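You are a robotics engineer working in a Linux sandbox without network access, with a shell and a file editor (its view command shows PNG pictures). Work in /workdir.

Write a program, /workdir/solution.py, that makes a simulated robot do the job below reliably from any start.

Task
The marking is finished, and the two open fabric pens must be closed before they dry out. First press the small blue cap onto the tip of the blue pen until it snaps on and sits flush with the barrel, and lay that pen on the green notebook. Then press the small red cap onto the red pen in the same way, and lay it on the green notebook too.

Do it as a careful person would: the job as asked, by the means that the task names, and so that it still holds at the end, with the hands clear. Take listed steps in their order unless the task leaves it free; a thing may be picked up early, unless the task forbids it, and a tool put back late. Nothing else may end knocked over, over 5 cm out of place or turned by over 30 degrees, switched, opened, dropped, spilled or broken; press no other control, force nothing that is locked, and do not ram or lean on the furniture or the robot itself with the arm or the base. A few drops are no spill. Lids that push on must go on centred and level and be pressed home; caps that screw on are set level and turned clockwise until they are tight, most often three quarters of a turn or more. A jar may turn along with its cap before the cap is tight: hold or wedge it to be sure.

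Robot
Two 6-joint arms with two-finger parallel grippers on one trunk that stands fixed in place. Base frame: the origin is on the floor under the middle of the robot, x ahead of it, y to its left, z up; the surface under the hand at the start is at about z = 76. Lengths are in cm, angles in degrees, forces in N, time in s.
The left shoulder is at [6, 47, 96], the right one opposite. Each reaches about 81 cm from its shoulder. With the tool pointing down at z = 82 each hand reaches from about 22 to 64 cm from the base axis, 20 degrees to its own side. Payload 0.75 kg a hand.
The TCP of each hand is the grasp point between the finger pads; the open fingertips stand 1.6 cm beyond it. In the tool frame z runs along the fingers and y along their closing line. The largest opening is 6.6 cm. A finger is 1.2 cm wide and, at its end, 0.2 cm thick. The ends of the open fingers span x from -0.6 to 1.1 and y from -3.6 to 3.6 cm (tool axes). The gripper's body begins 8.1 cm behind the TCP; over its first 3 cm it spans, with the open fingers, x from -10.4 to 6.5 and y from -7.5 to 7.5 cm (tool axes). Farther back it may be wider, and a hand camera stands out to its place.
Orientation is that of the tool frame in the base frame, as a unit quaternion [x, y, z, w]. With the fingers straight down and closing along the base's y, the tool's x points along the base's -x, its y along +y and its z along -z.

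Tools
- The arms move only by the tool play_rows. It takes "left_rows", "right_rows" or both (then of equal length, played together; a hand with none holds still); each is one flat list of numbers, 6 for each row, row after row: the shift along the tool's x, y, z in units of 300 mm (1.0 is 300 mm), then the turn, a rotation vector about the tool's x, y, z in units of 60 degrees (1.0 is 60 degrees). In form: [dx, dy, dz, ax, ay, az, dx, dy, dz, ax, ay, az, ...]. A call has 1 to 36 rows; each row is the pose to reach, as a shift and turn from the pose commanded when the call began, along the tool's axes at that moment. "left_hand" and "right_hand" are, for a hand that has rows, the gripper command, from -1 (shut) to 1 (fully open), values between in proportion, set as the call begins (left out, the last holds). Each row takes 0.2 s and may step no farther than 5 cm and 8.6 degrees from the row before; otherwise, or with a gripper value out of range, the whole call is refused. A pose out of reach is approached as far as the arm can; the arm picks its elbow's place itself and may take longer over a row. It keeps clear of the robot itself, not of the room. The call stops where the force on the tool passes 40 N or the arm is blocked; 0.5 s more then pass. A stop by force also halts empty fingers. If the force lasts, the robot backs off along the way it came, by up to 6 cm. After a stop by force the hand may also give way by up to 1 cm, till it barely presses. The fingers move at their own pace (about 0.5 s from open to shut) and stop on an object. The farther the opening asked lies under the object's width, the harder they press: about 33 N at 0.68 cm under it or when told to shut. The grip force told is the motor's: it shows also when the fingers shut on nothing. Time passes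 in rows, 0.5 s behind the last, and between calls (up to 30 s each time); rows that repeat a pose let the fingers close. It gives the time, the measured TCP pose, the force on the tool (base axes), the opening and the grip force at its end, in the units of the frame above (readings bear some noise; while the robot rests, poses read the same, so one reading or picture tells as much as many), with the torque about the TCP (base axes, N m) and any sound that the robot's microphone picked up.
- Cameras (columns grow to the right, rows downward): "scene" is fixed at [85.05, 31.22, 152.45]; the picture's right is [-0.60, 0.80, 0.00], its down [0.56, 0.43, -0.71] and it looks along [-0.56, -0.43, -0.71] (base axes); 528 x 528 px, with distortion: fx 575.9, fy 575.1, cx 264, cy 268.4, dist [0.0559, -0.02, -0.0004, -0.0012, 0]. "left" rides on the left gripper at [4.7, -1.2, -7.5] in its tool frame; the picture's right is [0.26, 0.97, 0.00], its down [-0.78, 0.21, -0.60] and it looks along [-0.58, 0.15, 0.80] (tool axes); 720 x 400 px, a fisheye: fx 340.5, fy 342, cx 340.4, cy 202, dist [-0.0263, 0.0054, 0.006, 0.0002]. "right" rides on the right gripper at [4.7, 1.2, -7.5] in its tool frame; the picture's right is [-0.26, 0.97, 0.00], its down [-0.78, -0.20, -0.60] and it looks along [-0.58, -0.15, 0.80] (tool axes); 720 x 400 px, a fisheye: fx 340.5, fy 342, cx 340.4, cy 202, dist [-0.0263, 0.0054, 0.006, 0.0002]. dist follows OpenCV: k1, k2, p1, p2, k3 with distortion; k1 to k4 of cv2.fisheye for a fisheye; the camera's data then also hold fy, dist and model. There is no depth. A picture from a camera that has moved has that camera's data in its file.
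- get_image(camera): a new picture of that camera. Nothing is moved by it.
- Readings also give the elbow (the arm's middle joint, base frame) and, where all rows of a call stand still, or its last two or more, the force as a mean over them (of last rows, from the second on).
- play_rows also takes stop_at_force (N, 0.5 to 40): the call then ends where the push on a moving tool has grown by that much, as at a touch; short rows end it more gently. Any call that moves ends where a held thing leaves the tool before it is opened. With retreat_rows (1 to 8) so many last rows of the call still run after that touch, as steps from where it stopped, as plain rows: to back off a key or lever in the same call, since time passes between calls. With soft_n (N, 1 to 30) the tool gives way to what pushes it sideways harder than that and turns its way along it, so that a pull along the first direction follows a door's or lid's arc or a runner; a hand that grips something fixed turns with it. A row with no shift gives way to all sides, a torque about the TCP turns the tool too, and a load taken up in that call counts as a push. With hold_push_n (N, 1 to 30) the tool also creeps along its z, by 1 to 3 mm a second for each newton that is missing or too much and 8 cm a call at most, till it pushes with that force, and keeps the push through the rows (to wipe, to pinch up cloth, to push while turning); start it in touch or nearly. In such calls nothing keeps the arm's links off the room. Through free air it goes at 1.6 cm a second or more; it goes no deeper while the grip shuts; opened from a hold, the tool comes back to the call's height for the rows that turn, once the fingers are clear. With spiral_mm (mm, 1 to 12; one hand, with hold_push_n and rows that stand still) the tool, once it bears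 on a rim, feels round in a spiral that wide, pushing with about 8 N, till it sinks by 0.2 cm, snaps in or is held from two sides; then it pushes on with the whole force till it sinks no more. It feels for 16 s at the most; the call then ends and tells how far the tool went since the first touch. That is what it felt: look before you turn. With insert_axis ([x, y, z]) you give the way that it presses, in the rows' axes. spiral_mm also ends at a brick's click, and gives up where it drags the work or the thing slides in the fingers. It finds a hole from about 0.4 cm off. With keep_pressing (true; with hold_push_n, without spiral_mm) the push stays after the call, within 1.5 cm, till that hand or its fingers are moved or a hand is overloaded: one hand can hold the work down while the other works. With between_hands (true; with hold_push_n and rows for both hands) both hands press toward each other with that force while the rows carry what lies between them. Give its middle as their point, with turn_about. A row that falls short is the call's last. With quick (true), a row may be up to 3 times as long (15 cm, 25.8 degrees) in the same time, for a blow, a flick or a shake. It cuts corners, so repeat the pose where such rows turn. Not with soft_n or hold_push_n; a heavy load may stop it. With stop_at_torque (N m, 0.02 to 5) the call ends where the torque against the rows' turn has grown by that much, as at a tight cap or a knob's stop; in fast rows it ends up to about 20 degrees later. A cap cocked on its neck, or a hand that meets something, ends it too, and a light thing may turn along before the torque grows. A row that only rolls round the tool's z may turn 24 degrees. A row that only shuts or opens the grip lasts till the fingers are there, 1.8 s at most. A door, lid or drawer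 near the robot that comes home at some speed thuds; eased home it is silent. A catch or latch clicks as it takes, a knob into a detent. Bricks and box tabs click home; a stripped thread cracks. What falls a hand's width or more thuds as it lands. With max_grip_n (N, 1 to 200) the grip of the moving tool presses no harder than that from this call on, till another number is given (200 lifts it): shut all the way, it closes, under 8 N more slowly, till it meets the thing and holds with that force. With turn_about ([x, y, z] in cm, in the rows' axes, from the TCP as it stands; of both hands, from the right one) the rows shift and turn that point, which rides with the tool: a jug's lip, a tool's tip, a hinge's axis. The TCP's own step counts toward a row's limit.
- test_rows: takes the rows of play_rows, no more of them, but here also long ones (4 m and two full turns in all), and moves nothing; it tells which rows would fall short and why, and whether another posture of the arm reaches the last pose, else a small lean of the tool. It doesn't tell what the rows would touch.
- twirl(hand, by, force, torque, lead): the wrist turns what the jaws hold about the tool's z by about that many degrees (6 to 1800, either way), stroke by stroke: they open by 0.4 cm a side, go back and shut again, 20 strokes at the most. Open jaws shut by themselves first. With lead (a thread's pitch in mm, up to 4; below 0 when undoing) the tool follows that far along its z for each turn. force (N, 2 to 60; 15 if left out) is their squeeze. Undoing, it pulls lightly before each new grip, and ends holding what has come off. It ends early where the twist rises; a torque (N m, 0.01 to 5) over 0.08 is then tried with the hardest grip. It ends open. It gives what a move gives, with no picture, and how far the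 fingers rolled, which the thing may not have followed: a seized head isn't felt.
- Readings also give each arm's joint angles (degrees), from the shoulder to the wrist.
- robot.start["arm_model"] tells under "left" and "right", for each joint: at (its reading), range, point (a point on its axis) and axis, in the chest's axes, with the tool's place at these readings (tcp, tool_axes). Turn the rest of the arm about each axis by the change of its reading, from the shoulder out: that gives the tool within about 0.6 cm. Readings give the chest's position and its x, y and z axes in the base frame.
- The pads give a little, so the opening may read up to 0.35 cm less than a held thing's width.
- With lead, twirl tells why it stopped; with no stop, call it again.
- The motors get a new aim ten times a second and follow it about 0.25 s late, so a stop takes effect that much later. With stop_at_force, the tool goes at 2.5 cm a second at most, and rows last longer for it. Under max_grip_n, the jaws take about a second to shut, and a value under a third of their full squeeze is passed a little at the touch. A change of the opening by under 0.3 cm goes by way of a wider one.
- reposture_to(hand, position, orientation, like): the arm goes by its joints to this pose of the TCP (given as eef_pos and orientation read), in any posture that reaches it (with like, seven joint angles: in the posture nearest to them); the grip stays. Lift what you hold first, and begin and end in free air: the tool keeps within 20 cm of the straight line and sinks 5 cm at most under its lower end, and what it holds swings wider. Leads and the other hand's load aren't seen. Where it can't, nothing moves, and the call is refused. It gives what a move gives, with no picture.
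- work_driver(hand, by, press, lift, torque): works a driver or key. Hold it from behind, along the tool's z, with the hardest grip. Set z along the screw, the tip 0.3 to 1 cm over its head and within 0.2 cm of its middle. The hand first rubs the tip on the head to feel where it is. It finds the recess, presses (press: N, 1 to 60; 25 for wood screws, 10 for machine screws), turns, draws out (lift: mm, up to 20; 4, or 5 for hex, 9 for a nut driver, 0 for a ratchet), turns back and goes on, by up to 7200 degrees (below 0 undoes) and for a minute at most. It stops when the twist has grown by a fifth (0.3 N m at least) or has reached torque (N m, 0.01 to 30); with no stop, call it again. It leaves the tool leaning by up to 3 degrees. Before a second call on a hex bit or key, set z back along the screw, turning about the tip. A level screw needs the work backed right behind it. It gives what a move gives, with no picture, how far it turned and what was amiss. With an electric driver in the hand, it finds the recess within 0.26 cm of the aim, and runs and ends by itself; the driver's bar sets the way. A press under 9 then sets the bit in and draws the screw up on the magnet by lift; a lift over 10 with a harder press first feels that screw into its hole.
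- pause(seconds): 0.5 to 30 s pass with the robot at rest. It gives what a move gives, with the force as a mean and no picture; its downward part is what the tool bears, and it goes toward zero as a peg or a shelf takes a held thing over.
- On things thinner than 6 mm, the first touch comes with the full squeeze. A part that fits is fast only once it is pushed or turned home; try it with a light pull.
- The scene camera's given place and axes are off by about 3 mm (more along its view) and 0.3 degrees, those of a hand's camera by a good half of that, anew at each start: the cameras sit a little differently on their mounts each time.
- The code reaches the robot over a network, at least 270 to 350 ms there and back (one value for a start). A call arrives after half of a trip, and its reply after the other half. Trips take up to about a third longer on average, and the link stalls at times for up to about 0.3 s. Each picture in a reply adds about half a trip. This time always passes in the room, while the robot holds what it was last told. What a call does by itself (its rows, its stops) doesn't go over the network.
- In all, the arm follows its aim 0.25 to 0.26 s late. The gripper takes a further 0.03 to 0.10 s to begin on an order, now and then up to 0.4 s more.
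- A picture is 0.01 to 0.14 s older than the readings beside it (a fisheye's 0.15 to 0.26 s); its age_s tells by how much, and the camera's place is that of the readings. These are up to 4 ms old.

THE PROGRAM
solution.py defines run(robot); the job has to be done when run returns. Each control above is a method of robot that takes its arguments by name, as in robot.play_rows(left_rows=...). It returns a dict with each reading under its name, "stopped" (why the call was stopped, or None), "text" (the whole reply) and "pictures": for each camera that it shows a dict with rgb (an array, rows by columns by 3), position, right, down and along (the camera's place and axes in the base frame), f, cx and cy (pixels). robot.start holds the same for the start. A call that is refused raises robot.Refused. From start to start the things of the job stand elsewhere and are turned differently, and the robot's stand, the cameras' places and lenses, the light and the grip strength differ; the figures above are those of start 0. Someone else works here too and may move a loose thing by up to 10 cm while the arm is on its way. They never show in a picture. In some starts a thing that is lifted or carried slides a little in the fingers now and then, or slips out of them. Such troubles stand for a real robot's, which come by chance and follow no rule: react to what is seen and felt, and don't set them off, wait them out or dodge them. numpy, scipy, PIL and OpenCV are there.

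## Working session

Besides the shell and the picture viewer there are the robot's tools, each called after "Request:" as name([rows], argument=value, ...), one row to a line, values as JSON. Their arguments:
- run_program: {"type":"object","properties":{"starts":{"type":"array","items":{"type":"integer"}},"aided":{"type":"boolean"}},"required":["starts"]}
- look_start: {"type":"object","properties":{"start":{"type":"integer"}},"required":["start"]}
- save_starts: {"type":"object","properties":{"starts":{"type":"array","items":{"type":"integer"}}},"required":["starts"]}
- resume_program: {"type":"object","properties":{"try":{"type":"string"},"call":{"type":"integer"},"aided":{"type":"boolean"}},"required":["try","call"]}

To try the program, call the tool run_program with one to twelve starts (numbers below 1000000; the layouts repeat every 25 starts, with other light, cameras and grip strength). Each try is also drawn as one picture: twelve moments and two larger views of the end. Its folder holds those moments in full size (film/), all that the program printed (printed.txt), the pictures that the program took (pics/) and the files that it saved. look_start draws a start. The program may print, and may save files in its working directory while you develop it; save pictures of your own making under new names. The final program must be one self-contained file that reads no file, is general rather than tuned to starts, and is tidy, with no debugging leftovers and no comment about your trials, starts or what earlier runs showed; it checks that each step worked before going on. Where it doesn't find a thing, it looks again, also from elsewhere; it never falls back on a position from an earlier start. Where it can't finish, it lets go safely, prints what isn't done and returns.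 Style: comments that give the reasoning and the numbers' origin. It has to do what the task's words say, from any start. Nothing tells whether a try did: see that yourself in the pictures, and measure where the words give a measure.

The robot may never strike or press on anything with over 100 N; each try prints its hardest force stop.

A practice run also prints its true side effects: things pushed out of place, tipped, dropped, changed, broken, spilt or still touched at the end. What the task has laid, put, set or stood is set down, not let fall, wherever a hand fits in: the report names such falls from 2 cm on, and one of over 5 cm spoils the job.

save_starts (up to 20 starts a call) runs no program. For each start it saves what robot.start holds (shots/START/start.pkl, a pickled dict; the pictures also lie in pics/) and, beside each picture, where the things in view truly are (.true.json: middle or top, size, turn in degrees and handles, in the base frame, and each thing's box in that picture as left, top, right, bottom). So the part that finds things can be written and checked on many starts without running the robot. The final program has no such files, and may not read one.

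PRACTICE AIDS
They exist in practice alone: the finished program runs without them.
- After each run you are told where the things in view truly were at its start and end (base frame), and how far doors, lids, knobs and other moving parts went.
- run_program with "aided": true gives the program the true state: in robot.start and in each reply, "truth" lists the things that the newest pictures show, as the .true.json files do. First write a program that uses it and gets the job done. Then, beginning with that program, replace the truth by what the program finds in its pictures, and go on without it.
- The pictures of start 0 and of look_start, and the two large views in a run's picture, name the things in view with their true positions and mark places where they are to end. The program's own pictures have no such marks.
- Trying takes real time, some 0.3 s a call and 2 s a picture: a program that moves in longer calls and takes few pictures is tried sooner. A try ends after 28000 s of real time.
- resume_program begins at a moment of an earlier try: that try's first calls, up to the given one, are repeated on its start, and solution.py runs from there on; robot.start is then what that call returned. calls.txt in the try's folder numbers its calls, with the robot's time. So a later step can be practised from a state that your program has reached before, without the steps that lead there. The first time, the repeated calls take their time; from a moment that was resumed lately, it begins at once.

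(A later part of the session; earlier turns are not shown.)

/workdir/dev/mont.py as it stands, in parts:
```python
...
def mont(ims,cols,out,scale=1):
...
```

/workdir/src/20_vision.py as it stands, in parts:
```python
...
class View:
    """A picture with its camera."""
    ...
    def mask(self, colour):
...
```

View /tmp/m.png

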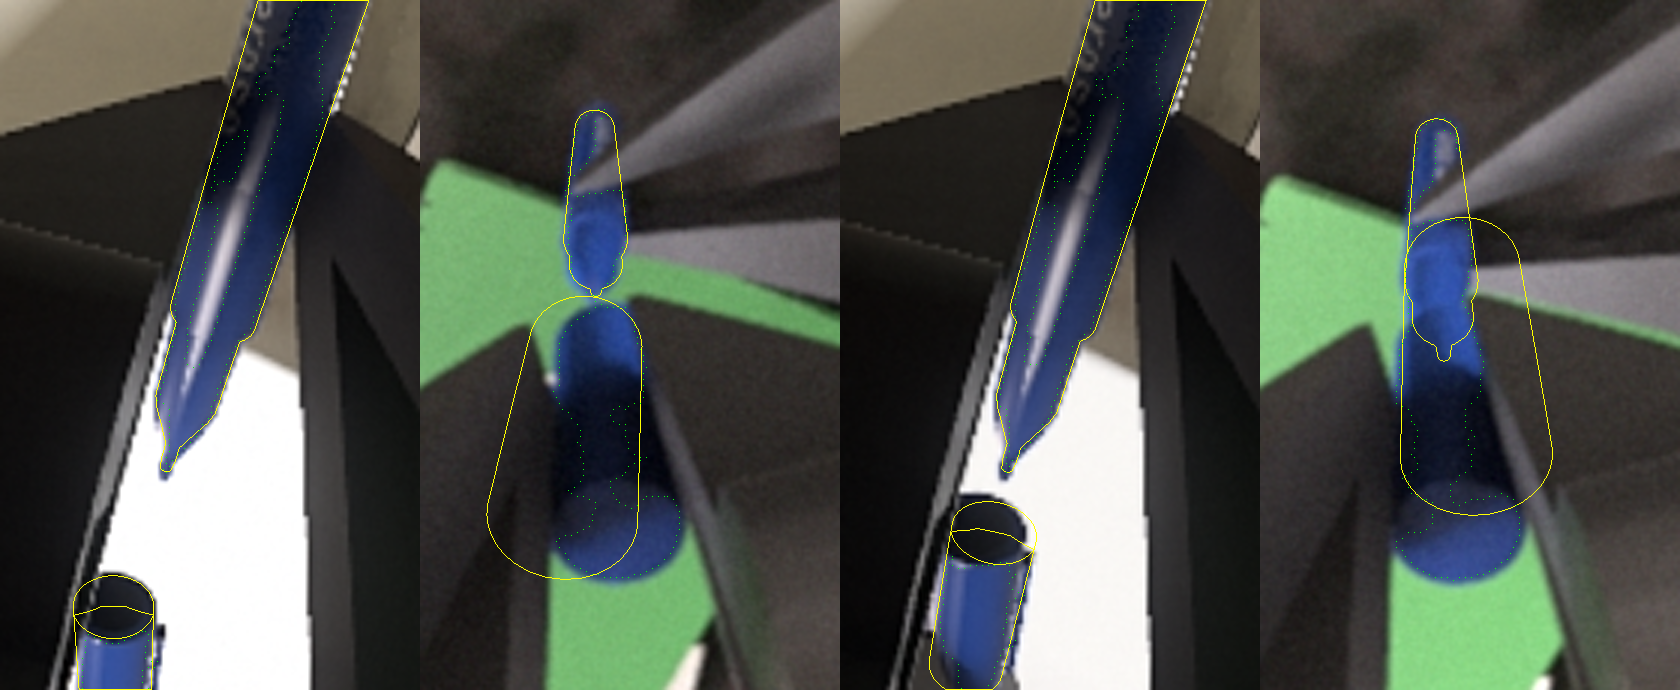

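```bash
cd /workdir && cat > /tmp/b.py <<'E'
for f in ('src/10_head','src/20_vision','dev/draw'): exec(open(f'{f}.py').read())
L=pickle.load(open('runs/005_start0/log.pkl','rb'))
pic=L[10][1]['pictures']['right']; im=cv2.GaussianBlur(pic['rgb'].astype(np.float32),(0,0),1.2)
for y in (130,145,155,165,175,185,195,205):
    print(y,[tuple(int(c) for c in im[y,x]) for x in range(318,374,5)])
pic=L[9][1]['pictures']['left']; im=cv2.GaussianBlur(pic['rgb'].astype(np.float32),(0,0),1.2)
for y in (60,100,120,140,160,180,200,220):
    print(y,[tuple(int(c) for c in im[y,x]) for x in range(int(335-(y-100)*.27),int(390-(y-100)*.3),5)])
import glob
ims=[]
for s in range(40):
    st=pickle.load(open(f'shots/{s}/start.pkl','rb'))
    o=[]
    for c in('left','right'):
        im=cv2.GaussianBlur(st['pictures'][c]['rgb'].astype(np.float32),(0,0),1.2)
        if s<6: ims.append(st['pictures'][c]['rgb'][...,::-1])
        a=np.vstack([im[330:380,100:150].reshape(-1,3),im[330:380,560:600].reshape(-1,3)])
        e=a[:,2]-a[:,:2].max(1); r=a[:,0]-a[:,1:].max(1)
        o.append(f'{a.mean(0)} b {e.mean():.1f} {e.max():.1f} r {r.mean():.1f} {r.max():.1f}')
    print(s,*o,sep='   ')
mont(ims,4,'/tmp/m.png',.6)
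E
python3 /tmp/b.py
```

```text
130 [(97, 140, 93), (109, 165, 113), (44, 73, 108), (27, 44, 89), (30, 52, 106), (39, 66, 138), (42, 71, 147), (44, 47, 65), (52, 48, 45), (51, 47, 43), (51, 46, 43), (51, 47, 44)]
145 [(39, 38, 36), (139, 150, 150), (31, 49, 94), (17, 28, 58), (15, 25, 51), (17, 26, 53), (15, 24, 54), (22, 32, 64), (42, 40, 48), (47, 43, 40), (47, 43, 40), (48, 43, 41)]
155 [(31, 29, 31), (25, 25, 31), (13, 20, 39), (9, 14, 31), (12, 17, 33), (11, 15, 30), (8, 11, 24), (7, 9, 20), (40, 39, 45), (56, 54, 55), (45, 41, 39), (46, 42, 40)]
165 [(25, 25, 26), (19, 18, 22), (9, 11, 21), (7, 12, 24), (11, 16, 31), (12, 15, 30), (8, 12, 24), (4, 7, 17), (11, 12, 19), (68, 65, 71), (52, 49, 49), (46, 42, 39)]
175 [(25, 23, 24), (15, 15, 20), (6, 10, 19), (9, 13, 25), (13, 17, 33), (12, 16, 34), (9, 12, 26), (6, 9, 20), (5, 6, 15), (30, 29, 36), (74, 72, 78), (45, 42, 41)]
185 [(29, 26, 28), (17, 16, 20), (12, 13, 24), (24, 28, 46), (31, 36, 57), (32, 36, 56), (31, 34, 52), (31, 33, 53), (29, 34, 55), (18, 22, 37), (56, 54, 61), (77, 74, 79)]
195 [(34, 31, 33), (28, 28, 34), (24, 27, 41), (32, 35, 54), (35, 40, 63), (38, 47, 77), (39, 50, 87), (41, 53, 98), (40, 54, 100), (38, 52, 99), (63, 82, 83), (73, 74, 76)]
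205 [(40, 38, 38), (65, 87, 74), (46, 66, 95), (42, 59, 110), (43, 60, 113), (45, 61, 118), (47, 63, 120), (45, 62, 119), (44, 60, 115), (56, 84, 106), (114, 176, 114), (85, 116, 82)]
60 [(137, 125, 103), (129, 121, 108), (101, 100, 108), (79, 79, 89), (39, 43, 59), (23, 30, 50), (14, 25, 51), (27, 34, 59), (39, 45, 69), (59, 62, 81), (112, 103, 87), (114, 102, 83)]
100 [(126, 116, 94), (100, 94, 88), (82, 79, 80), (42, 42, 52), (21, 25, 42), (15, 23, 45), (18, 26, 51), (32, 38, 59), (47, 50, 68), (106, 100, 94), (100, 90, 73)]
120 [(34, 31, 28), (35, 31, 29), (33, 30, 33), (16, 18, 29), (13, 17, 33), (17, 23, 42), (17, 25, 48), (27, 34, 57), (43, 47, 68), (132, 127, 122), (95, 86, 72)]
140 [(36, 33, 29), (36, 34, 35), (5, 8, 21), (7, 11, 27), (45, 45, 56), (36, 39, 57), (12, 23, 50), (11, 20, 45), (11, 16, 32), (18, 18, 23), (21, 21, 25)]
160 [(32, 31, 27), (39, 41, 45), (33, 41, 69), (49, 53, 75), (134, 129, 139), (53, 58, 83), (21, 34, 70), (16, 26, 55), (17, 20, 32), (23, 22, 25), (27, 25, 28)]
180 [(38, 38, 37), (44, 47, 55), (52, 65, 110), (87, 92, 127), (191, 186, 201), (50, 60, 99), (38, 52, 94), (39, 49, 83), (106, 98, 94), (76, 69, 62), (41, 39, 39)]
200 [(79, 78, 79), (99, 98, 100), (79, 89, 128), (100, 107, 143), (167, 165, 188), (47, 62, 110), (47, 62, 107), (69, 73, 96), (133, 123, 110), (131, 120, 105), (102, 94, 85)]
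220 [(109, 108, 110), (111, 110, 112), (126, 133, 167), (92, 101, 150), (101, 112, 159), (60, 78, 135), (83, 94, 134), (249, 250, 251), (254, 254, 254), (254, 254, 254), (254, 254, 254)]
0   [93.83 90.16 87.61] b -6.2 0.8 r 3.1 17.6   [143.06 133.87 133.58] b -9.5 0.5 r 7.3 101.8
1   [103.45  99.97  98.64] b -4.8 2.9 r 2.9 7.2   [127.97 108.34 111.77] b -16.2 3.7 r 15.0 95.1
2   [86.81 84.35 81.3 ] b -5.5 -0.4 r 2.5 6.2   [124.81 113.48 112.22] b -12.6 5.1 r 10.0 99.0
3   [148.41 145.86 148.31] b -0.1 13.2 r -0.1 14.1   [121.54 114.32 123.97] b 0.7 16.9 r -2.4 66.5
4   [130.45 125.65 123.75] b -6.7 1.0 r 3.9 15.1   [144.01 129.97 128.2 ] b -16.3 3.3 r 12.3 93.6
5   [115.99 108.39  98.89] b -17.1 -7.1 r 7.6 29.7   [52.39 45.33 41.41] b -11.0 -3.2 r 6.7 96.0
6   [127.58 120.23 112.6 ] b -15.0 -0.6 r 7.4 17.8   [108.9   98.1   95.09] b -14.1 1.8 r 9.9 92.4
7   [76.37 77.92 80.09] b 2.1 7.3 r -4.1 2.6   [131.55 103.33 109.13] b -22.4 5.7 r 21.7 90.2
8   [107.36 101.81  95.2 ] b -12.2 -0.9 r 5.6 13.2   [141.74 129.81 120.88] b -20.9 0.6 r 11.8 119.5
9   [155.38 152.57 150.84] b -4.6 6.7 r 1.7 17.9   [165.99 149.85 151.49] b -14.5 6.2 r 12.3 105.6
10   [115.47 111.62 109.33] b -6.1 0.4 r 3.0 9.1   [134.05 115.51 115.25] b -18.8 -4.4 r 17.0 100.6
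11   [124.7  119.29 114.86] b -9.8 0.6 r 5.4 10.9   [130.97 111.61 111.08] b -19.9 0.3 r 17.4 104.6
12   [128.02 124.32 119.31] b -8.7 0.0 r 3.7 9.2   [148.03 104.33 109.7 ] b -38.3 -0.0 r 37.2 110.0
13   [120.02 114.77 106.29] b -13.7 0.5 r 5.2 13.2   [170.89 122.13 121.34] b -49.6 0.4 r 44.6 128.8
14   [116.11 110.89 109.49] b -6.6 2.6 r 4.4 9.7   [152.56 138.55 139.13] b -13.4 2.7 r 11.1 93.5
15   [102.08 102.49 106.02] b 3.0 9.1 r -4.1 7.0   [123.18  96.41 104.69] b -18.7 8.3 r 18.3 83.7
16   [96.41 93.29 94.38] b -2.0 7.2 r 1.1 7.6   [141.84 114.73 121.43] b -20.4 3.3 r 20.2 99.6
17   [98.88 97.25 92.25] b -6.8 3.1 r 1.6 6.1   [133.59 108.5  107.83] b -25.8 0.6 r 22.4 107.9
18   [104.22  89.91  80.89] b -23.3 -3.0 r 14.3 30.8   [143.07 119.37 118.8 ] b -24.3 -2.2 r 21.7 99.2
19   [129.33 122.02 113.28] b -16.0 -6.0 r 7.3 26.9   [154.13 128.53 128.39] b -25.8 0.4 r 22.4 109.8
20   [130.73 132.65 130.89] b -2.6 5.8 r -2.7 7.7   [168.53 130.07 130.16] b -38.4 0.4 r 33.9 126.9
21   [103.17 100.97  98.47] b -4.7 4.2 r 1.5 9.1   [140.02 114.38 113.84] b -26.2 -1.5 r 22.4 96.9
22   [109.34  98.39  90.1 ] b -19.2 -0.2 r 11.0 30.9   [144.86 119.66 110.59] b -34.3 -5.8 r 24.6 135.1
23   [104.83 102.92 100.68] b -4.2 2.1 r 1.5 5.6   [139.95 114.93 121.18] b -19.1 6.0 r 18.5 92.2
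24   [131.46 128.2  122.35] b -9.1 -1.9 r 3.3 8.4   [143.71 134.4  128.55] b -15.2 -1.9 r 9.2 90.5
25   [105.94 101.25  96.87] b -9.1 -2.3 r 4.6 11.2   [129.24 123.1  126.62] b -4.6 12.0 r 1.8 73.1
26   [109.41 103.24  94.52] b -14.9 -3.0 r 6.2 34.6   [148.45 119.49 121.72] b -26.7 0.2 r 25.4 109.7
27   [142.38 134.63 132.98] b -9.4 0.1 r 7.6 19.2   [148.24 129.36 131.24] b -17.0 0.5 r 15.4 108.5
28   [115.   114.48 115.06] b -0.4 7.3 r -0.8 10.7   [132.03 114.82 118.16] b -13.9 2.1 r 13.2 88.9
29   [129.25 125.51 120.28] b -9.0 0.1 r 3.7 16.0   [124.06 116.88 107.67] b -16.4 -5.1 r 7.1 83.3
30   [104.51  97.69  86.43] b -18.1 -5.9 r 6.8 26.2   [134.15  94.43  96.83] b -37.3 3.2 r 34.0 115.5
31   [118.08 116.21 114.02] b -4.1 3.2 r 1.5 5.2   [144.01 138.82 134.92] b -9.1 0.3 r 5.0 92.8
32   [93.13 89.35 86.14] b -7.0 -0.8 r 3.7 8.8   [139.13 112.71 115.  ] b -24.1 0.2 r 22.3 107.0
33   [101.99  93.58  89.86] b -12.1 -2.8 r 8.4 22.1   [141.67 126.19 122.19] b -19.5 0.4 r 14.3 107.0
34   [131.08 122.12 110.82] b -20.3 -8.4 r 9.0 17.5   [108.17  98.83  95.  ] b -13.2 1.1 r 8.7 99.2
35   [96.2  92.24 89.59] b -6.6 1.4 r 3.4 12.4   [160.74 145.79 148.25] b -12.8 4.4 r 11.2 94.5
36   [91.77 88.81 86.17] b -5.6 -0.5 r 2.8 6.6   [144.54 130.75 130.86] b -13.9 0.5 r 11.8 100.7
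37   [85.68 80.69 79.38] b -6.3 -0.9 r 4.4 11.0   [92.35 73.87 78.81] b -13.5 4.1 r 13.2 87.9
38   [135.5  125.34 118.71] b -16.8 0.0 r 10.2 39.4   [134.78  85.7   92.76] b -42.0 -1.6 r 41.1 102.2
39   [113.67 110.42 107.95] b -5.7 1.7 r 2.7 8.3   [139.28 132.09 132.18] b -7.9 3.7 r 5.3 89.8
```

View /tmp/m.png

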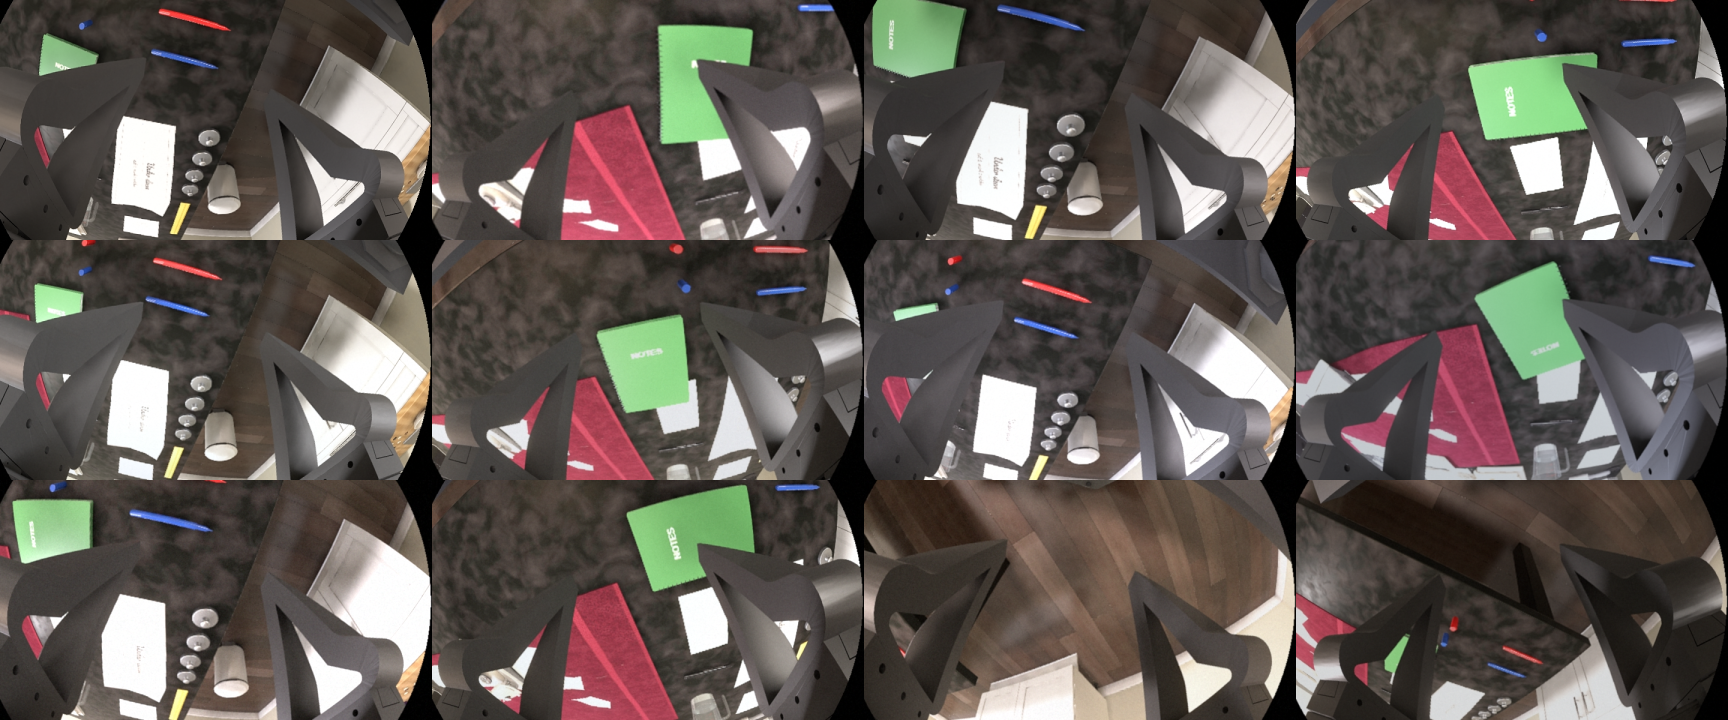

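```bash
cd /workdir && cut -c1-230 runs/004_start0/printed.txt | head -70; cut -c1-230 runs/006_start0/printed.txt | head -30
```

```text
3.3 a l at [41.36 15.77 86.58] err [-0.05 -0.13  0.58] [-0.41 -0.07 -0.43] F [-5.5, 3.7, 3.5] w 3.01 0.0  
3.3 a r at [ 37.19 -16.91  92.72] err [0.19 0.09 0.72] [ 0.49 -0.97 -0.65] F [3.3, 1.4, 5.9] w 3.3 0.0  
     q [ 41.4  29.3  85.8   0.3  64.6 127.8] qc-q [-0.13  0.59  0.11 -0.26 -0.43  0.44] M [0.26, 0.27, -0.06]
     q [ 44.1  17.6  92.1  -0.3  69.3 -45.3] qc-q [-0.02  0.75  0.28  0.27 -0.   -0.66] M [-0.19, 0.22, -0.03]
settle left [41.41 15.9  79.5 ] [7.08, 0.21, 0.44, 0.29, 0.11, 0.12, 0.08] F [13.7, -11.6, -6.8]
10.7 dn l at [41.31 15.88 79.48] err [-0.07  0.08 -0.68] [0.56 0.87 0.5 ] F [12.5, -10.6, -4.1] w 3.01 0.0  
     q [ 41.3  36.1  88.9   0.2  54.9 128.4] qc-q [ 0.09 -1.07  0.6  -0.21 -0.47 -0.3 ] M [0.32, 0.23, -0.03]
11.7 dn l at [41.39 15.82 79.43] err [ 0.01  0.02 -0.33] [0.23 0.56 0.5 ] F [9.9, -9.0, -0.8] w 3.01 0.1  
     q [ 41.3  36.1  89.1   0.2  54.2 128.4] qc-q [ 0.1  -0.64  0.51 -0.21 -0.31 -0.3 ] M [0.24, 0.18, -0.03]
12.7 dn l at [41.48 15.73 79.42] err [ 0.1  -0.07  0.06] [0.06 0.24 0.42] F [8.3, -7.0, 0.7] w 3.01 0.0  
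     q [ 41.3  36.1  89.2   0.2  53.8 128.4] qc-q [ 0.09 -0.19  0.49 -0.21 -0.44 -0.3 ] M [0.33, 0.23, 0.0]
13.7 dn l at [41.59 15.64 79.37] err [ 0.21 -0.16  0.41] [-0.36 -0.16  0.5 ] F [4.1, -2.7, 2.7] w 3.01 0.0  
     q [ 41.3  36.1  89.2   0.2  53.3 128.4] qc-q [ 0.09  0.25  0.57 -0.21 -0.47 -0.3 ] M [0.3, 0.18, 0.0]
14.8 dn l at [41.7  15.53 79.28] err [ 0.32 -0.27  0.72] [-0.69 -0.47  0.34] F [4.6, -2.6, 5.8] w 3.01 0.0  
     q [ 41.3  36.2  89.3   0.2  52.7 128.3] qc-q [ 0.09  0.61  0.54 -0.21 -0.4  -0.2 ] M [0.24, 0.18, -0.03]
15.8 dn l at [41.68 15.52 78.97] err [ 0.3  -0.28  0.81] [-0.77 -0.55  0.17] F [3.2, -1.4, 4.7] w 3.01 0.1  
     q [ 41.4  36.6  89.4   0.2  52.2 128.1] qc-q [-0.01  0.67  0.5  -0.21 -0.41  0.  ] M [0.29, 0.22, -0.04]
16.8 dn l at [41.67 15.52 78.58] err [ 0.29 -0.28  0.82] [-0.77 -0.39  0.17] F [3.4, -2.1, 5.2] w 3.01 0.0  
     q [ 41.4  37.   89.4   0.2  51.7 128.1] qc-q [-0.01  0.73  0.55 -0.21 -0.43  0.  ] M [0.3, 0.22, -0.05]
17.9 dn l at [41.61 15.55 78.08] err [ 0.23 -0.25  0.72] [-0.52 -0.32  0.18] F [-0.2, 0.8, 5.0] w 3.01 0.0  
     q [ 41.4  37.6  89.5   0.2  51.3 128.1] qc-q [-0.01  0.6   0.49 -0.21 -0.54  0.  ] M [0.27, 0.21, -0.03]
18.9 up l at [41.4  15.75 78.05] err [ 0.02 -0.05 -0.51] [-0.02  0.32  0.18] F [7.3, -7.5, -3.6] w 3.01 0.1  
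     q [ 41.4  37.6  89.5   0.2  52.1 128.1] qc-q [-0.01 -0.79  0.34 -0.21  0.2   0.  ] M [-0.18, -0.28, -0.06]
20.7 grip l at [41.36 15.77 78.05] err [-0.02 -0.03 -0.51] [0.14 0.31 0.26] F [7.6, -6.4, 0.1] w 0.9 32.9  
     q [ 41.4  37.6  89.6   0.1  52.1 128.4] qc-q [-0.01 -0.79  0.24 -0.11  0.2  -0.3 ] M [-0.1, 0.02, 0.04]
   TRUTH [('blue fa', [41.3, 13.7, 76.6], -2.0, 89), ('red fab', [33.3, 13.7, 76.5], -3.0, 90), ('pen cap', [37.0, -7.0, 77.7], -90.0, 0), ('pen cap', [31.0, -7.0, 77.7], -90.0, 0)]
23.0 up l at [38.45 20.7  91.17] err [ 0.04 -0.2  -0.83] [ 0.02  0.65 -0.1 ] F [11.9, -10.5, -3.2] w 0.9 33.0  
     q [ 38.8  16.8  96.4   0.4  67.2 125.5] qc-q [ 0.02 -1.17  0.1  -0.36  0.64  0.29] M [-0.17, -0.28, 0.05]
   TRUTH [('blue fa', [38.4, 18.7, 89.7], -2.0, 89), ('red fab', [33.3, 13.7, 76.5], -3.0, 90), ('pen cap', [37.0, -7.0, 77.7], -90.0, 0), ('pen cap', [31.0, -7.0, 77.7], -90.0, 0)]
24.6 a r at [37.09 -7.12 86.31] err [ 0.09 -0.32  0.31] [-0.08 -0.24  0.08] F [-12.6, -17.6, -0.6] w 3.3 0.1  
     q [ 52.2  36.   74.5  -0.4  69.5 -37.7] qc-q [ 0.18  0.66 -0.61  0.37 -0.02  0.04] M [0.3, -0.1, 0.01]
settle right [37.3 -6.8 82. ] [4.33, 0.2, 0.18, 0.41, 0.25, 0.1, 0.17] F [-1.3, -2.2, -7.3]
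settle right [37.3 -6.8 79.9] [2.26, 0.61, 0.22, 0.42, 0.14, 0.25, 0.38] F [15.3, 16.6, -6.6]
39.9 grip r at [37.15 -6.97 79.52] err [-0.07 -0.27 -1.45] [-1.31  0.71 -0.11] F [5.5, 8.6, 0.3] w 0.99 32.7  
     q [ 52.2  42.4  76.8  -0.2  61.1 -37.6] qc-q [ 0.03 -1.86  0.45  0.22 -0.08 -0.26] M [0.1, -0.19, 0.04]
   TRUTH [('blue fa', [38.2, 18.9, 89.9], -1.0, 89), ('red fab', [33.3, 13.7, 76.5], -3.0, 90), ('pen cap', [37.2, -6.8, 77.9], -84.0, 7), ('pen cap', [31.0, -7.0, 77.7], -90.0, 0)]
42.4 up r at [ 36.79 -14.96  98.52] err [-0.21  0.04 -1.48] [-1.13  0.97  0.16] F [-3.1, -1.3, -9.0] w 0.99 32.5  
     q [ 46.2  18.7  79.   -0.2  83.9 -44. ] qc-q [-0.27 -1.2  -1.08  0.17  0.7  -0.12] M [0.16, -0.17, -0.02]
   TRUTH [('blue fa', [38.2, 18.9, 90.0], -1.0, 89), ('red fab', [33.3, 13.7, 76.5], -3.0, 90), ('pen cap', [36.7, -14.7, 97.0], -83.0, 7), ('pen cap', [31.0, -7.0, 77.7], -90.0, 0)]
settle right [ 37.2 -15.  100. ] [1.54, 0.79, 0.37, 0.51, 0.32, 0.17, 0.11] F [-0.6, -1.1, -9.8]
settle right [ 37.  -14.8 100. ] [0.18, 0.07, 0.16, 0.06] F [13.9, 15.5, 4.7]
settle right [ 37.  -15.   99.7] [0.35, 0.07, 0.12, 0.2, 0.27, 0.19, 0.11] F [-0.6, 0.4, 3.7]
settle right [ 37.  -15.  100.3] [0.68, 0.1, 0.19, 0.2, 0.08, 0.05] F [12.9, 15.6, 4.2]
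settle right [ 36.5 -15.5 100. ] [0.81, 0.15, 0.06, 0.05] F [-6.2, -4.9, -1.3]
settle right [ 37. -15.  99.] [1.25, 0.19, 0.15, 0.07, 0.19, 0.12, 0.09] F [14.9, 17.2, 4.3]
76.7 m l at [38.08  3.17 90.31] err [0.08 0.17 0.31] [-0.26 -0.25  0.38] F [-15.3, 22.0, -3.8] w 0.9 33.8  
     q [53.8 41.9 55.9  0.  81.8  0.2] qc-q [ 0.16  0.71 -0.72 -0.    0.46 -0.25] M [-0.2, -0.23, 0.01]
   TRUTH [('blue fa', [36.9, 5.4, 88.9], -145.0, 91), ('red fab', [33.3, 13.7, 76.5], -3.0, 90), ('pen cap', [36.9, -14.7, 97.4], -85.0, 5), ('pen cap', [31.0, -7.0, 77.7], -90.0, 0)]
81.1 m l at [37.99  2.83 90.63] err [-0.01 -0.17  0.63] [-0.22 -0.25 -0.1 ] F [-1.8, 0.6, 5.9] w 0.9 32.9  
     q [ 54.1  33.9 120.7   0.1 -64.8  -0.2] qc-q [-0.15  0.71  0.12 -0.11 -0.58  0.16] M [0.16, 0.18, 0.08]
   TRUTH [('blue fa', [39.0, 1.6, 87.8], -93.0, 1), ('red fab', [33.3, 13.7, 76.5], -3.0, 90), ('pen cap', [36.9, -14.7, 97.4], -85.0, 5), ('pen cap', [31.0, -7.0, 77.7], -90.0, 0)]
settle left [38.  3. 90.] [0.65, 0.73, 0.86, 0.19, 0.19, 0.23, 0.08] F [-8.3, 8.7, 4.6]
   TRUTH [('blue fa', [39.1, 1.8, 87.1], -92.0, 1), ('red fab', [33.3, 13.7, 76.5], -3.0, 90), ('pen cap', [36.9, -14.7, 97.5], -85.0, 5), ('pen cap', [31.0, -7.0, 77.7], -90.0, 0)]
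0 [36.9, -14.08, 97.49] [3.6, 3.3, 7.2] [36.48, -13.02, 89.94] [-2.1, 4.5, 3.0]  []
   TRUTH [('blue fa', [37.3, -14.3, 86.9], -100.0, 1), ('pen cap', [37.4, -14.1, 95.9], -147.0, 5)]
1 [36.93, -14.07, 97.0] [2.5, 3.5, 6.4] [36.47, -13.02, 89.93] [-2.2, 5.3, 4.0]  []
   TRUTH [('blue fa', [37.3, -14.3, 86.9], -100.0, 1), ('pen cap', [37.4, -14.1, 95.4], -147.0, 5)]
2 [36.93, -14.09, 96.54] [2.6, 3.3, 6.2] [36.47, -13.03, 89.92] [-2.1, 5.3, 3.6]  []
   TRUTH [('blue fa', [37.3, -14.3, 86.9], -100.0, 1), ('pen cap', [37.4, -14.1, 95.0], -147.0, 5)]
3 [36.97, -14.13, 96.08] [3.0, 1.2, 7.8] [36.47, -13.03, 89.9] [-1.9, 4.4, 3.8]  []
   TRUTH [('blue fa', [37.3, -14.3, 86.9], -100.0, 1), ('pen cap', [37.5, -14.2, 94.5], -148.0, 5)]
4 [36.96, -14.23, 95.62] [3.0, 2.0, 7.5] [36.47, -13.02, 89.86] [-2.5, 4.1, 2.8]  []
   TRUTH [('blue fa', [37.3, -14.3, 86.8], -100.0, 1), ('pen cap', [37.5, -14.2, 94.0], -148.0, 5)]
5 [37.03, -14.19, 95.27] [2.7, 1.2, 10.8] [36.53, -12.94, 89.59] [-1.1, 4.3, 1.6]  []
   TRUTH [('blue fa', [37.4, -14.2, 86.6], -100.0, 2), ('pen cap', [37.5, -14.2, 93.7], -148.0, 5)]
6 [37.01, -14.23, 94.51] [3.2, 0.9, 7.5] [36.52, -12.92, 89.54] [-0.5, 3.9, 1.7]  []
   TRUTH [('blue fa', [37.3, -14.2, 86.5], -100.0, 2), ('pen cap', [37.5, -14.2, 92.9], -148.0, 5)]
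7 [37.0, -14.22, 94.02] [2.0, 1.0, 7.4] [36.53, -12.92, 89.53] [-1.8, 4.4, 2.1]  []
   TRUTH [('blue fa', [37.3, -14.2, 86.5], -100.0, 2), ('pen cap', [37.5, -14.3, 92.4], -148.0, 5)]
8 [37.05, -14.17, 93.8] [3.6, 2.2, 10.3] [36.61, -12.9, 89.39] [-1.2, 3.5, 3.2]  []
   TRUTH [('blue fa', [37.4, -14.1, 86.3], -99.0, 2), ('pen cap', [37.6, -14.2, 92.2], -148.0, 4)]
9 [37.08, -14.12, 93.55] [2.9, 2.4, 12.2] [36.63, -12.83, 89.15] [-0.9, 3.2, 0.7]  []
   TRUTH [('blue fa', [37.5, -14.1, 86.1], -100.0, 2), ('pen cap', [37.6, -14.2, 92.0], -148.0, 4)]
10 [37.11, -14.08, 93.21] [2.1, 2.1, 13.3] [36.67, -12.77, 88.81] [-0.1, 1.7, -1.7]  []
   TRUTH [('blue fa', [37.5, -14.0, 85.8], -100.0, 2), ('pen cap', [37.6, -14.1, 91.6], -148.0, 4)]
11 [37.12, -14.06, 92.8] [3.2, 2.2, 14.1] [36.69, -12.71, 88.51] [0.9, 2.3, -2.9]  ['heard: snap']
   TRUTH [('blue fa', [37.5, -13.9, 85.4], -99.0, 3), ('pen cap', [37.7, -14.1, 91.2], -148.0, 4)]
12 [37.15, -14.02, 92.44] [3.3, 2.4, 16.6] [36.7, -12.65, 88.16] [0.4, 1.7, -4.5]  []
   TRUTH [('blue fa', [37.5, -13.8, 85.1], -99.0, 3), ('pen cap', [37.7, -14.0, 90.9], -148.0, 3)]
13 [37.18, -13.95, 92.08] [4.3, 3.0, 18.6] [36.77, -12.54, 87.82] [1.1, 0.7, -6.4]  []
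   TRUTH [('blue fa', [37.5, -13.7, 84.7], -99.0, 3), ('pen cap', [37.8, -14.0, 90.5], -148.0, 3)]
```

```bash
cd /workdir && cat dev/e5.py dev/st0.py; python3 - <<'E'
import pickle,numpy as np
np.set_printoptions(precision=2,suppress=True,linewidth=170)
L=pickle.load(open('runs/004_start0/log.pkl','rb'))
for tag,rep,cmd,last in L[14:45]:
    if 't' in rep and cmd: print(tag,rep['t'],np.array(rep['left_eef_pos'])-cmd['left'][0],rep['left_joint angles'])
print(L[1][1]['text']); print({k:v for k,v in L[1][1].items() if k not in('text','truth')}); print(L[1][1]['truth'])
E
```

```text
def run(robot):
    b=Bot2(robot)
    RR=frame([0,0,-1],[-.87,-.5,0])
    b.move('a',left=([42,13.7,81.5],DOWN),right=([38,-10,98],RR)); b.pic('left','pen')
    b.move('a',left=([34,13.7,80.5],DOWN)); b.pic('left','pen')
    b.move('a',left=([34,25,95],DOWN))
    k=b.kin['right']; qc=k.ik(*b.cmd['right'],b.q('right'))
    for j,st in ((0,.15),(1,.45),(2,.3),(3,.3),(4,.3),(5,.6)):
        for d in [4]+[-1]*8+[1]*8+[-4]:
            qc[j]+=d*st; b.move(f'j{j}',quiet=True,right=k.fk(qc)); b.pic('right',f'j{j}')
    z=unit([.5,.6,-.75])
    b.move('c',right=(np.array([31,-7,78])-z*5,frame(z,[0,0,-1]))); b.pic('right','cap')
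    b.move('c',right=([30,-30,95],DOWN))
    z=unit([.4,-.3,-.75])
    b.move('c',left=(np.array([31,-7,78])-z*14,frame(z,[0,0,-1])))
    b.move('c',left=(np.array([31,-7,79])-z*5,frame(unit([.5,-.2,-.75]),[0,0,-1]))); b.pic('left','cap')
    b.save()
START0={'arm_model': {'left': {'at': [51.17, 13.18, 0.0, 71.97, 0.04, 95.59, 51.07], 'range': [[-175.0, 175.0], [-104.0, 70.0], [0.0, 0.0], [2.0, 178.0], [-175.0, 175.0], [-105.0, 126.0], [-175.0, 175.0]], 'point': [[6.0, 47.0, -4.8], [6.0, 47.0, 0.0], [6.0, 47.0, 0.0], [13.92, 37.15, 27.85], [26.42, 21.63, 29.54], [32.67, 13.86, 30.39], [32.58, 13.97, 19.91]], 'axis': [[0.0, 0.0, -1.0], [0.7791, 0.627, 0.0], [0.0, 0.0, 0.0], [0.7791, 0.627, 0.0], [-0.6247, 0.7763, -0.0845], [0.7791, 0.6269, -0.0007], [0.0087, -0.0096, 0.9999]], 'slides': [False, False, False, False, False, False, False], 'tcp': [32.5, 14.06, 10.41], 'tool_axes': [[-1.0, 0.0011, 0.0079], [0.0012, 1.0, 0.0096], [-0.0079, 0.0096, -0.9999]]}, 'right': {'at': [37.12, 13.7, 0.0, 86.78, -0.01, 80.24, 36.92], 'range': [[-175.0, 175.0], [-104.0, 70.0], [0.0, 0.0], [2.0, 178.0], [-175.0, 175.0], [-105.0, 126.0], [-175.0, 175.0]], 'point': [[6.0, -47.0, -4.81], [6.0, -47.0, 0.0], [6.0, -47.0, 0.0], [16.28, -39.22, 27.74], [31.96, -27.35, 24.1], [39.8, -21.42, 22.28], [39.7, -21.5, 11.8]], 'axis': [[0.0, 0.0, 1.0], [-0.6035, 0.7974, 0.0], [0.0, 0.0, 0.0], [-0.6035, 0.7974, 0.0], [0.7841, 0.5934, -0.182], [-0.6035, 0.7974, -0.0002], [-0.01, -0.0078, -0.9999]], 'slides': [False, False, False, False, False, False, False], 'tcp': [39.61, -21.58, 2.3], 'tool_axes': [[-1.0, -0.0026, 0.0092], [-0.0027, 1.0, -0.0078], [-0.0092, -0.0078, -0.9999]]}}, 'chest position': [-0.01, -0.01, 96.0]}
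dn 16.8 [ 0.29 -0.28  0.82] [41.4, 37.0, 0.0, 89.4, 0.2, 51.7, 128.1]
dn 17.9 [ 0.23 -0.25  0.72] [41.4, 37.6, 0.0, 89.5, 0.2, 51.3, 128.1]
up 18.9 [ 0.02 -0.05 -0.51] [41.4, 37.6, 0.0, 89.5, 0.2, 52.1, 128.1]
grip 20.7 [-0.02 -0.03 -0.51] [41.4, 37.6, 0.0, 89.6, 0.1, 52.1, 128.4]
up 23.0 [ 0.04 -0.2  -0.83] [38.8, 16.8, 0.0, 96.4, 0.4, 67.2, 125.5]
a 24.6 [-0.04 -0.08 -0.81] [38.8, 16.8, 0.0, 96.5, 0.4, 67.6, 125.5]
fine 25.8 [-0.05 -0.06 -0.8 ] [38.8, 16.8, 0.0, 96.5, 0.4, 67.6, 125.5]
fine 26.8 [-0.06 -0.05 -0.79] [38.8, 16.7, 0.0, 96.5, 0.4, 67.6, 125.5]
fine 27.9 [-0.07 -0.04 -0.78] [38.8, 16.7, 0.0, 96.5, 0.4, 67.6, 125.5]
fine 28.9 [-0.07 -0.04 -0.77] [38.8, 16.7, 0.0, 96.5, 0.4, 67.6, 125.5]
fine 29.9 [-0.08 -0.03 -0.76] [38.8, 16.7, 0.0, 96.6, 0.3, 67.6, 125.5]
fine 30.9 [-0.09 -0.02 -0.75] [38.8, 16.6, 0.0, 96.6, 0.3, 67.7, 125.5]
fine 32.5 [-0.1  -0.02 -0.73] [38.8, 16.6, 0.0, 96.6, 0.3, 67.7, 125.5]
fine 33.5 [-0.1  -0.01 -0.72] [38.8, 16.6, 0.0, 96.6, 0.3, 67.7, 125.5]
fine 34.5 [-0.1  -0.01 -0.71] [38.8, 16.5, 0.0, 96.6, 0.3, 67.7, 125.5]
fine 35.6 [-0.09  0.   -0.69] [38.8, 16.5, 0.0, 96.6, 0.3, 67.7, 125.5]
fine 36.6 [-0.09  0.   -0.68] [38.8, 16.5, 0.0, 96.6, 0.3, 67.7, 125.5]
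fine 37.6 [-0.09  0.   -0.67] [38.8, 16.5, 0.0, 96.6, 0.3, 67.7, 125.5]
grip 39.9 [-0.09  0.01 -0.64] [38.8, 16.4, 0.0, 96.6, 0.3, 67.7, 125.5]
up 42.4 [-0.08  0.   -0.6 ] [38.8, 16.4, 0.0, 96.6, 0.3, 67.7, 125.5]
fine 44.0 [-0.08  0.01 -0.58] [38.8, 16.4, 0.0, 96.6, 0.3, 67.7, 125.5]
fine 45.0 [-0.08  0.01 -0.57] [38.8, 16.3, 0.0, 96.6, 0.3, 67.7, 125.5]
fine 46.0 [-0.08  0.01 -0.55] [38.8, 16.3, 0.0, 96.6, 0.3, 67.7, 125.5]
fine 47.0 [-0.09  0.01 -0.54] [38.8, 16.3, 0.0, 96.6, 0.3, 67.7, 125.5]
fine 48.0 [-0.09  0.01 -0.53] [38.8, 16.3, 0.0, 96.6, 0.3, 67.7, 125.5]
fine 49.0 [-0.09  0.01 -0.52] [38.8, 16.3, 0.0, 96.6, 0.3, 67.7, 125.5]
t: 3.3
left_eef_pos: [41.36, 15.77, 86.58]
left_orientation: [-0.686, 0.728, -0.003, -0.002]
left_force: [-5.5, 3.7, 3.5]
left_moment: [0.26, 0.27, -0.06]
left_grip_width: 3.01
left_finger_force: 0.0
left_joint angles: [41.4, 29.3, 0.0, 85.8, 0.3, 64.6, 127.8]
left_elbow: [20.89, 33.91, 119.31]
right_eef_pos: [37.19, -16.91, 92.72]
right_orientation: [-0.703, 0.711, -0.003, 0.009]
right_force: [3.3, 1.4, 5.9]
right_moment: [-0.19, 0.22, -0.03]
right_grip_width: 3.3
right_finger_force: 0.0
right_joint angles: [44.1, 17.6, 0.0, 92.1, -0.3, 69.3, -45.3]
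right_elbow: [16.6, -36.7, 122.79]
left joints allow a turn about the tool's z of: [300.0, -40.0]
right joints allow a turn about the tool's z of: [220.0, -130.0]
chest position: [-0.01, -0.01, 96.0]
chest axes: [[1.0, 0.0, 0.0], [0.0, 1.0, 0.0], [0.0, 0.0, 1.0]]
{'stopped': None, 't': 3.3, 'left_eef_pos': [41.36, 15.77, 86.58], 'left_orientation': [-0.686, 0.728, -0.003, -0.002], 'left_force': [-5.5, 3.7, 3.5], 'left_moment': [0.26, 0.27, -0.06], 'left_grip_width': 3.01, 'left_finger_force': 0.0, 'left_joint angles': [41.4, 29.3, 0.0, 85.8, 0.3, 64.6, 127.8], 'left_elbow': [20.89, 33.91, 119.31], 'right_eef_pos': [37.19, -16.91, 92.72], 'right_orientation': [-0.703, 0.711, -0.003, 0.009], 'right_force': [3.3, 1.4, 5.9], 'right_moment': [-0.19, 0.22, -0.03], 'right_grip_width': 3.3, 'right_finger_force': 0.0, 'right_joint angles': [44.1, 17.6, 0.0, 92.1, -0.3, 69.3, -45.3], 'right_elbow': [16.6, -36.7, 122.79], "left joints allow a turn about the tool's z of": [300.0, -40.0], "right joints allow a turn about the tool's z of": [220.0, -130.0], 'chest position': [-0.01, -0.01, 96.0], 'chest axes': [[1.0, 0.0, 0.0], [0.0, 1.0, 0.0], [0.0, 0.0, 1.0]], 'pictures': {}}
[{'name': 'blue fabric pen', 'centre': [41.3, 13.7, 76.5], 'size': [1.1, 1.0, 13.5], 'yaw': -3.0, 'tilt': 90, 'foot_top_z': [75.8, 77.2]}, {'name': 'notebook', 'centre': [51.8, -14.4, 76.7], 'size': [15.5, 21.0, 1.3], 'yaw': 76.0, 'tilt': 0, 'foot_top_z': [76.0, 77.4]}, {'name': 'red fabric pen', 'centre': [33.3, 13.7, 76.5], 'size': [1.1, 1.0, 13.5], 'yaw': -3.0, 'tilt': 90, 'foot_top_z': [75.8, 77.2]}, {'name': 'pen cap', 'centre': [37.0, -7.0, 77.7], 'size': [1.3, 1.3, 3.4], 'yaw': -90.0, 'tilt': 0, 'foot_top_z': [76.0, 79.4]}, {'name': 'pen cap', 'centre': [31.0, -7.0, 77.7], 'size': [1.3, 1.3, 3.4], 'yaw':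 -90.0, 'tilt': 0, 'foot_top_z': [76.0, 79.4]}, {'name': 'pattern weight', 'centre': [59.0, 23.5, 77.5], 'size': [5.2, 5.2, 3.0], 'yaw': -90.0, 'tilt': 0, 'foot_top_z': [76.0, 79.0]}, {'name': 'pattern weight', 'centre': [66.5, 23.7, 77.5], 'size': [5.2, 5.2, 3.0], 'yaw': -70.0, 'tilt': 0, 'foot_top_z': [76.0, 79.0]}, {'name': 'pocket welt piece', 'centre': [67.0, -12.0, 76.1], 'corners': [[75.9, -17.1, 76.1], [76.0, -7.1, 76.0], [58.0, -7.0, 76.0], [58.0, -16.9, 76.0]], 'top_z': 76.3, 'own_corners': [[58.0, -7.0, 76.0], [58.0, -16.9, 76.0], [75.9, -17.1, 76.1], [76.0, -7.1, 76.0]], 'lies_open': 1.0}, {'name': 'pattern weight', 'centre': [74.0, 23.3, 77.5], 'size': [5.2, 5.2, 3.0], 'yaw': -50.0, 'tilt': 0, 'foot_top_z': [76.0, 79.0]}, {'name': 'pattern weight', 'centre': [81.5, 23.6, 77.5], 'size': [5.2, 5.2, 3.0], 'yaw': -30.0, 'tilt': 0, 'foot_top_z': [76.0, 79.0]}, {'name': 'under sleeve pattern', 'centre': [79.7, 8.0, 76.1], 'corners': [[105.0, 17.0, 76.1], [58.0, 15.0, 76.1], [58.0, 1.0, 76.1], [102.0, -4.0, 76.1]], 'top_z': 76.1, 'own_corners': [[58.0, 15.0, 76.1], [58.0, 1.0, 76.1], [102.0, -4.0, 76.1], [105.0, 17.0, 76.1]], 'lies_open': 1.0}]
```

```bash
cd /workdir && cat dev/t_scene.py; cat > /tmp/c.py <<'E'
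for f in ('src/10_head','src/20_vision','dev/draw'): exec(open(f'{f}.py').read())
# colour stats of red pen vs cloth in hand cameras
for s in range(0,40,2):
    st=pickle.load(open(f'shots/{s}/start.pkl','rb'))
    o=[]
    for c in('left','right','scene'):
        v=View(st['pictures'][c]); n,lab,stt,_=cv2.connectedComponentsWithStats(v.mask('red'))
        for k in np.argsort(-stt[:,4])[1:4]:
            a=v.rgb[cv2.erode((lab==k).astype(np.uint8),np.ones((3,3)))>0].astype(float)
            if len(a)>40:
                m=np.median(a,0); o.append(f'{c[0]}{stt[k,4]}:{m.astype(int)}{(m[2]-m[1])/(m[0]-m[1]):.2f}')
    print(s,*o)
E
python3 /tmp/c.py
```

```text
for f in ('10_head','20_vision'): exec(open(f'src/{f}.py').read())
import pickle,json,time,glob,sys
np.set_printoptions(precision=2,suppress=True,linewidth=160)
errs=[]
for d in sorted(glob.glob('shots/*'),key=lambda d:int(d[6:])):
    st=pickle.load(open(d+'/start.pkl','rb')); T=json.load(open(d+'/pics/000_scene.true.json'))['things']
    v=View(st['pictures']['scene']); t0=time.time(); out=[]
    for col in('blue','red'):
        got=set()
        for o,kind in product(v.outlines(col),('pen','cap')):
            m=resting_match(v,o,kind,TABLE)
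            if m is None: continue
            t=min((t for t in T if 'pen' in t['name']),key=lambda t:np.linalg.norm(t['centre']-m.rod.middle)); e=np.linalg.norm(t['centre']-m.rod.middle)
            if e>3: out.append(f'FALSE {col} {m.rod.kind} {m.rod.middle} {m.agrees:.2f} {m.traced:.2f}'); continue
            errs.append((e,m.agrees,m.traced)); got.add(t['name'])
            if 'cap' in t['name']: ok=m.rod.kind=='cap' and m.rod.stands
            else: a=np.radians(t['yaw']+90); ok=m.rod.kind=='pen' and m.rod.axis@[np.cos(a),np.sin(a),0]>.99
            if not ok or m.agrees<.8 or m.traced<.7: out.append(f'{col} {t["name"]} as {m.rod.kind} {m.rod.axis} {m.agrees:.2f} {m.traced:.2f}')
        if len(got)<2: out.append(f'MISSING {col} {got}')
    if out: print(d,f'{time.time()-t0:.1f}s',out)
errs=np.array(errs); print(errs.mean(0),errs.max(0),errs.min(0))
0 l1153:[249  66  63]-0.02 l622:[155  59  75]0.17 r30614:[184  72  93]0.19 r509:[183  74  92]0.17 r182:[205  87 110]0.19 s8630:[116  43  56]0.18 s603:[219  63  62]-0.01 s148:[156  27  28]0.01
2 l1164:[251 102 101]-0.01 l564:[178  70  89]0.18 l335:[164  64  80]0.16 r14638:[179  71  89]0.17 r996:[213 110 109]-0.01 r832:[177  71  88]0.16 s14438:[133  49  60]0.13 s2847:[154  58  73]0.16 s2077:[131  48  61]0.16
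4 l1083:[187  71  92]0.18 l290:[172  64  81]0.16 l130:[241  69  68]-0.01 r28000:[167  65  81]0.16 r444:[188  76  97]0.19 r253:[167  68  82]0.14 s18088:[104  36  48]0.18 s2372:[127  45  61]0.20 s1385:[116  42  55]0.18
6 l1951:[251 106 103]-0.02 l1208:[189  70  85]0.13 l315:[182  67  80]0.11 r20872:[156  60  73]0.14 r567:[158  63  75]0.13 r303:[173  70  84]0.14 s9617:[148  53  65]0.13 s538:[236  85  80]-0.03 s127:[150  23  18]-0.04
8 l1789:[250  88  85]-0.02 l1072:[166  62  75]0.12 r13162:[194  73  86]0.11 r1228:[192  76  87]0.09 r1018:[250 116 109]-0.05 s8935:[117  43  54]0.15 s2491:[139  53  66]0.15 s1399:[133  52  62]0.12
10 l1676:[253 103 103]0.00 r32721:[171  66  82]0.15 r335:[198  82 101]0.16 r326:[169  67  80]0.13 s11752:[129  47  59]0.15 s321:[222  46  44]-0.01 s101:[201  31  30]-0.01
12 l2125:[252  86  83]-0.02 l250:[184  76  90]0.13 r34782:[189  73  91]0.16 r2445:[208  83 104]0.17 r330:[197  82  98]0.14 s3593:[133  48  60]0.14 s695:[236  82  77]-0.03 s179:[133  17  17]0.00
14 l2776:[152  56  71]0.16 l1901:[158  59  77]0.18 l1207:[235  54  53]-0.01 r13773:[169  66  86]0.19 r768:[233  61  60]-0.01 r568:[175  70  88]0.17 s6907:[152  55  70]0.15 s604:[244  70  68]-0.01 s151:[163  33  33]0.00
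16 l1632:[251  90  91]0.01 l1015:[174  66  87]0.19 r18178:[184  73  95]0.20 r901:[207  85 110]0.21 r800:[245  96  96]0.00 s7049:[145  53  69]0.17 s707:[237  63  62]-0.01 s235:[194  27  30]0.02
18 l1475:[250  57  51]-0.03 l1347:[218 150  95]-0.81 l316:[194  27  23]-0.02 r15493:[174  66  82]0.15 r862:[234  70  66]-0.02 r691:[189  80  94]0.13 s17797:[117  40  50]0.13 s346:[189  43  40]-0.02 s106:[173  23  23]0.00
20 l1890:[239 105 108]0.02 l1314:[188  75  96]0.19 l212:[190  86  85]-0.01 r21364:[230  94 110]0.12 r1243:[254 111 131]0.14 r902:[237 100 116]0.12 s24723:[170  63  73]0.09 s3691:[192  75  86]0.09 s926:[248  85  75]-0.06
22 l2203:[236 169 103]-0.99 l1269:[251  81  74]-0.04 l924:[189  67  78]0.09 r38159:[197  69  78]0.07 r637:[154  54  61]0.07 r564:[219  81  90]0.07 s15710:[142  51  61]0.11 s432:[236  69  65]-0.02 s114:[189  30  27]-0.02
24 l1771:[241  78  76]-0.01 l1405:[153  58  74]0.17 l356:[161  24  23]-0.01 r21184:[162  62  76]0.14 r795:[148  56  68]0.13 r749:[248  88  83]-0.03 s7513:[128  46  57]0.13 s712:[214  54  50]-0.03 s201:[154  20  18]-0.01
26 r15812:[181  69  85]0.14 r1048:[212  87 106]0.15 r806:[239  56  52]-0.02 s868:[189  71  87]0.14 s687:[242  64  61]-0.02 s221:[226  34  34]0.00
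28 l1797:[139  53  72]0.22 l1494:[218  66  66]0.00 l763:[129  48  64]0.20 r23469:[158  61  79]0.19 r3892:[152  56  73]0.18 r2295:[179  72  94]0.21 s11639:[143  53  69]0.18 s517:[244  70  69]-0.01 s125:[182  30  32]0.01
30 r5475:[194  80  97]0.15 r2944:[199  80 100]0.17 r1438:[214  94 112]0.15 s6544:[159  63  78]0.16 s446:[176  79  92]0.13 s354:[240 109 106]-0.02
32 r14057:[191  76  95]0.17 r1000:[187  76  93]0.15 r945:[249 103 101]-0.01 s1663:[160  60  74]0.14 s876:[252  97  94]-0.02 s189:[218  34  34]0.00
34 l1897:[251  86  81]-0.03 l1892:[170  61  72]0.10 r19576:[166  65  77]0.12 r735:[247  86  82]-0.02 r405:[186  77  90]0.12 s7705:[161  60  72]0.12 s698:[248  84  78]-0.04 s149:[159  27  23]-0.03
36 l1939:[215  72  71]-0.01 l153:[131  21  19]-0.02 r16235:[181  73  91]0.17 r733:[249 110 108]-0.01 r588:[183  76  94]0.17 s14297:[140  52  65]0.15 s390:[219  60  58]-0.01 s107:[213  31  32]0.01
38 l958:[178  64  79]0.13 l935:[254  82  78]-0.02 l742:[240 173 114]-0.88 r30138:[165  63  79]0.16 r2304:[147  55  69]0.15 r2065:[198  78  99]0.17 s19979:[111  40  52]0.17 s224:[200  57  55]-0.01
```

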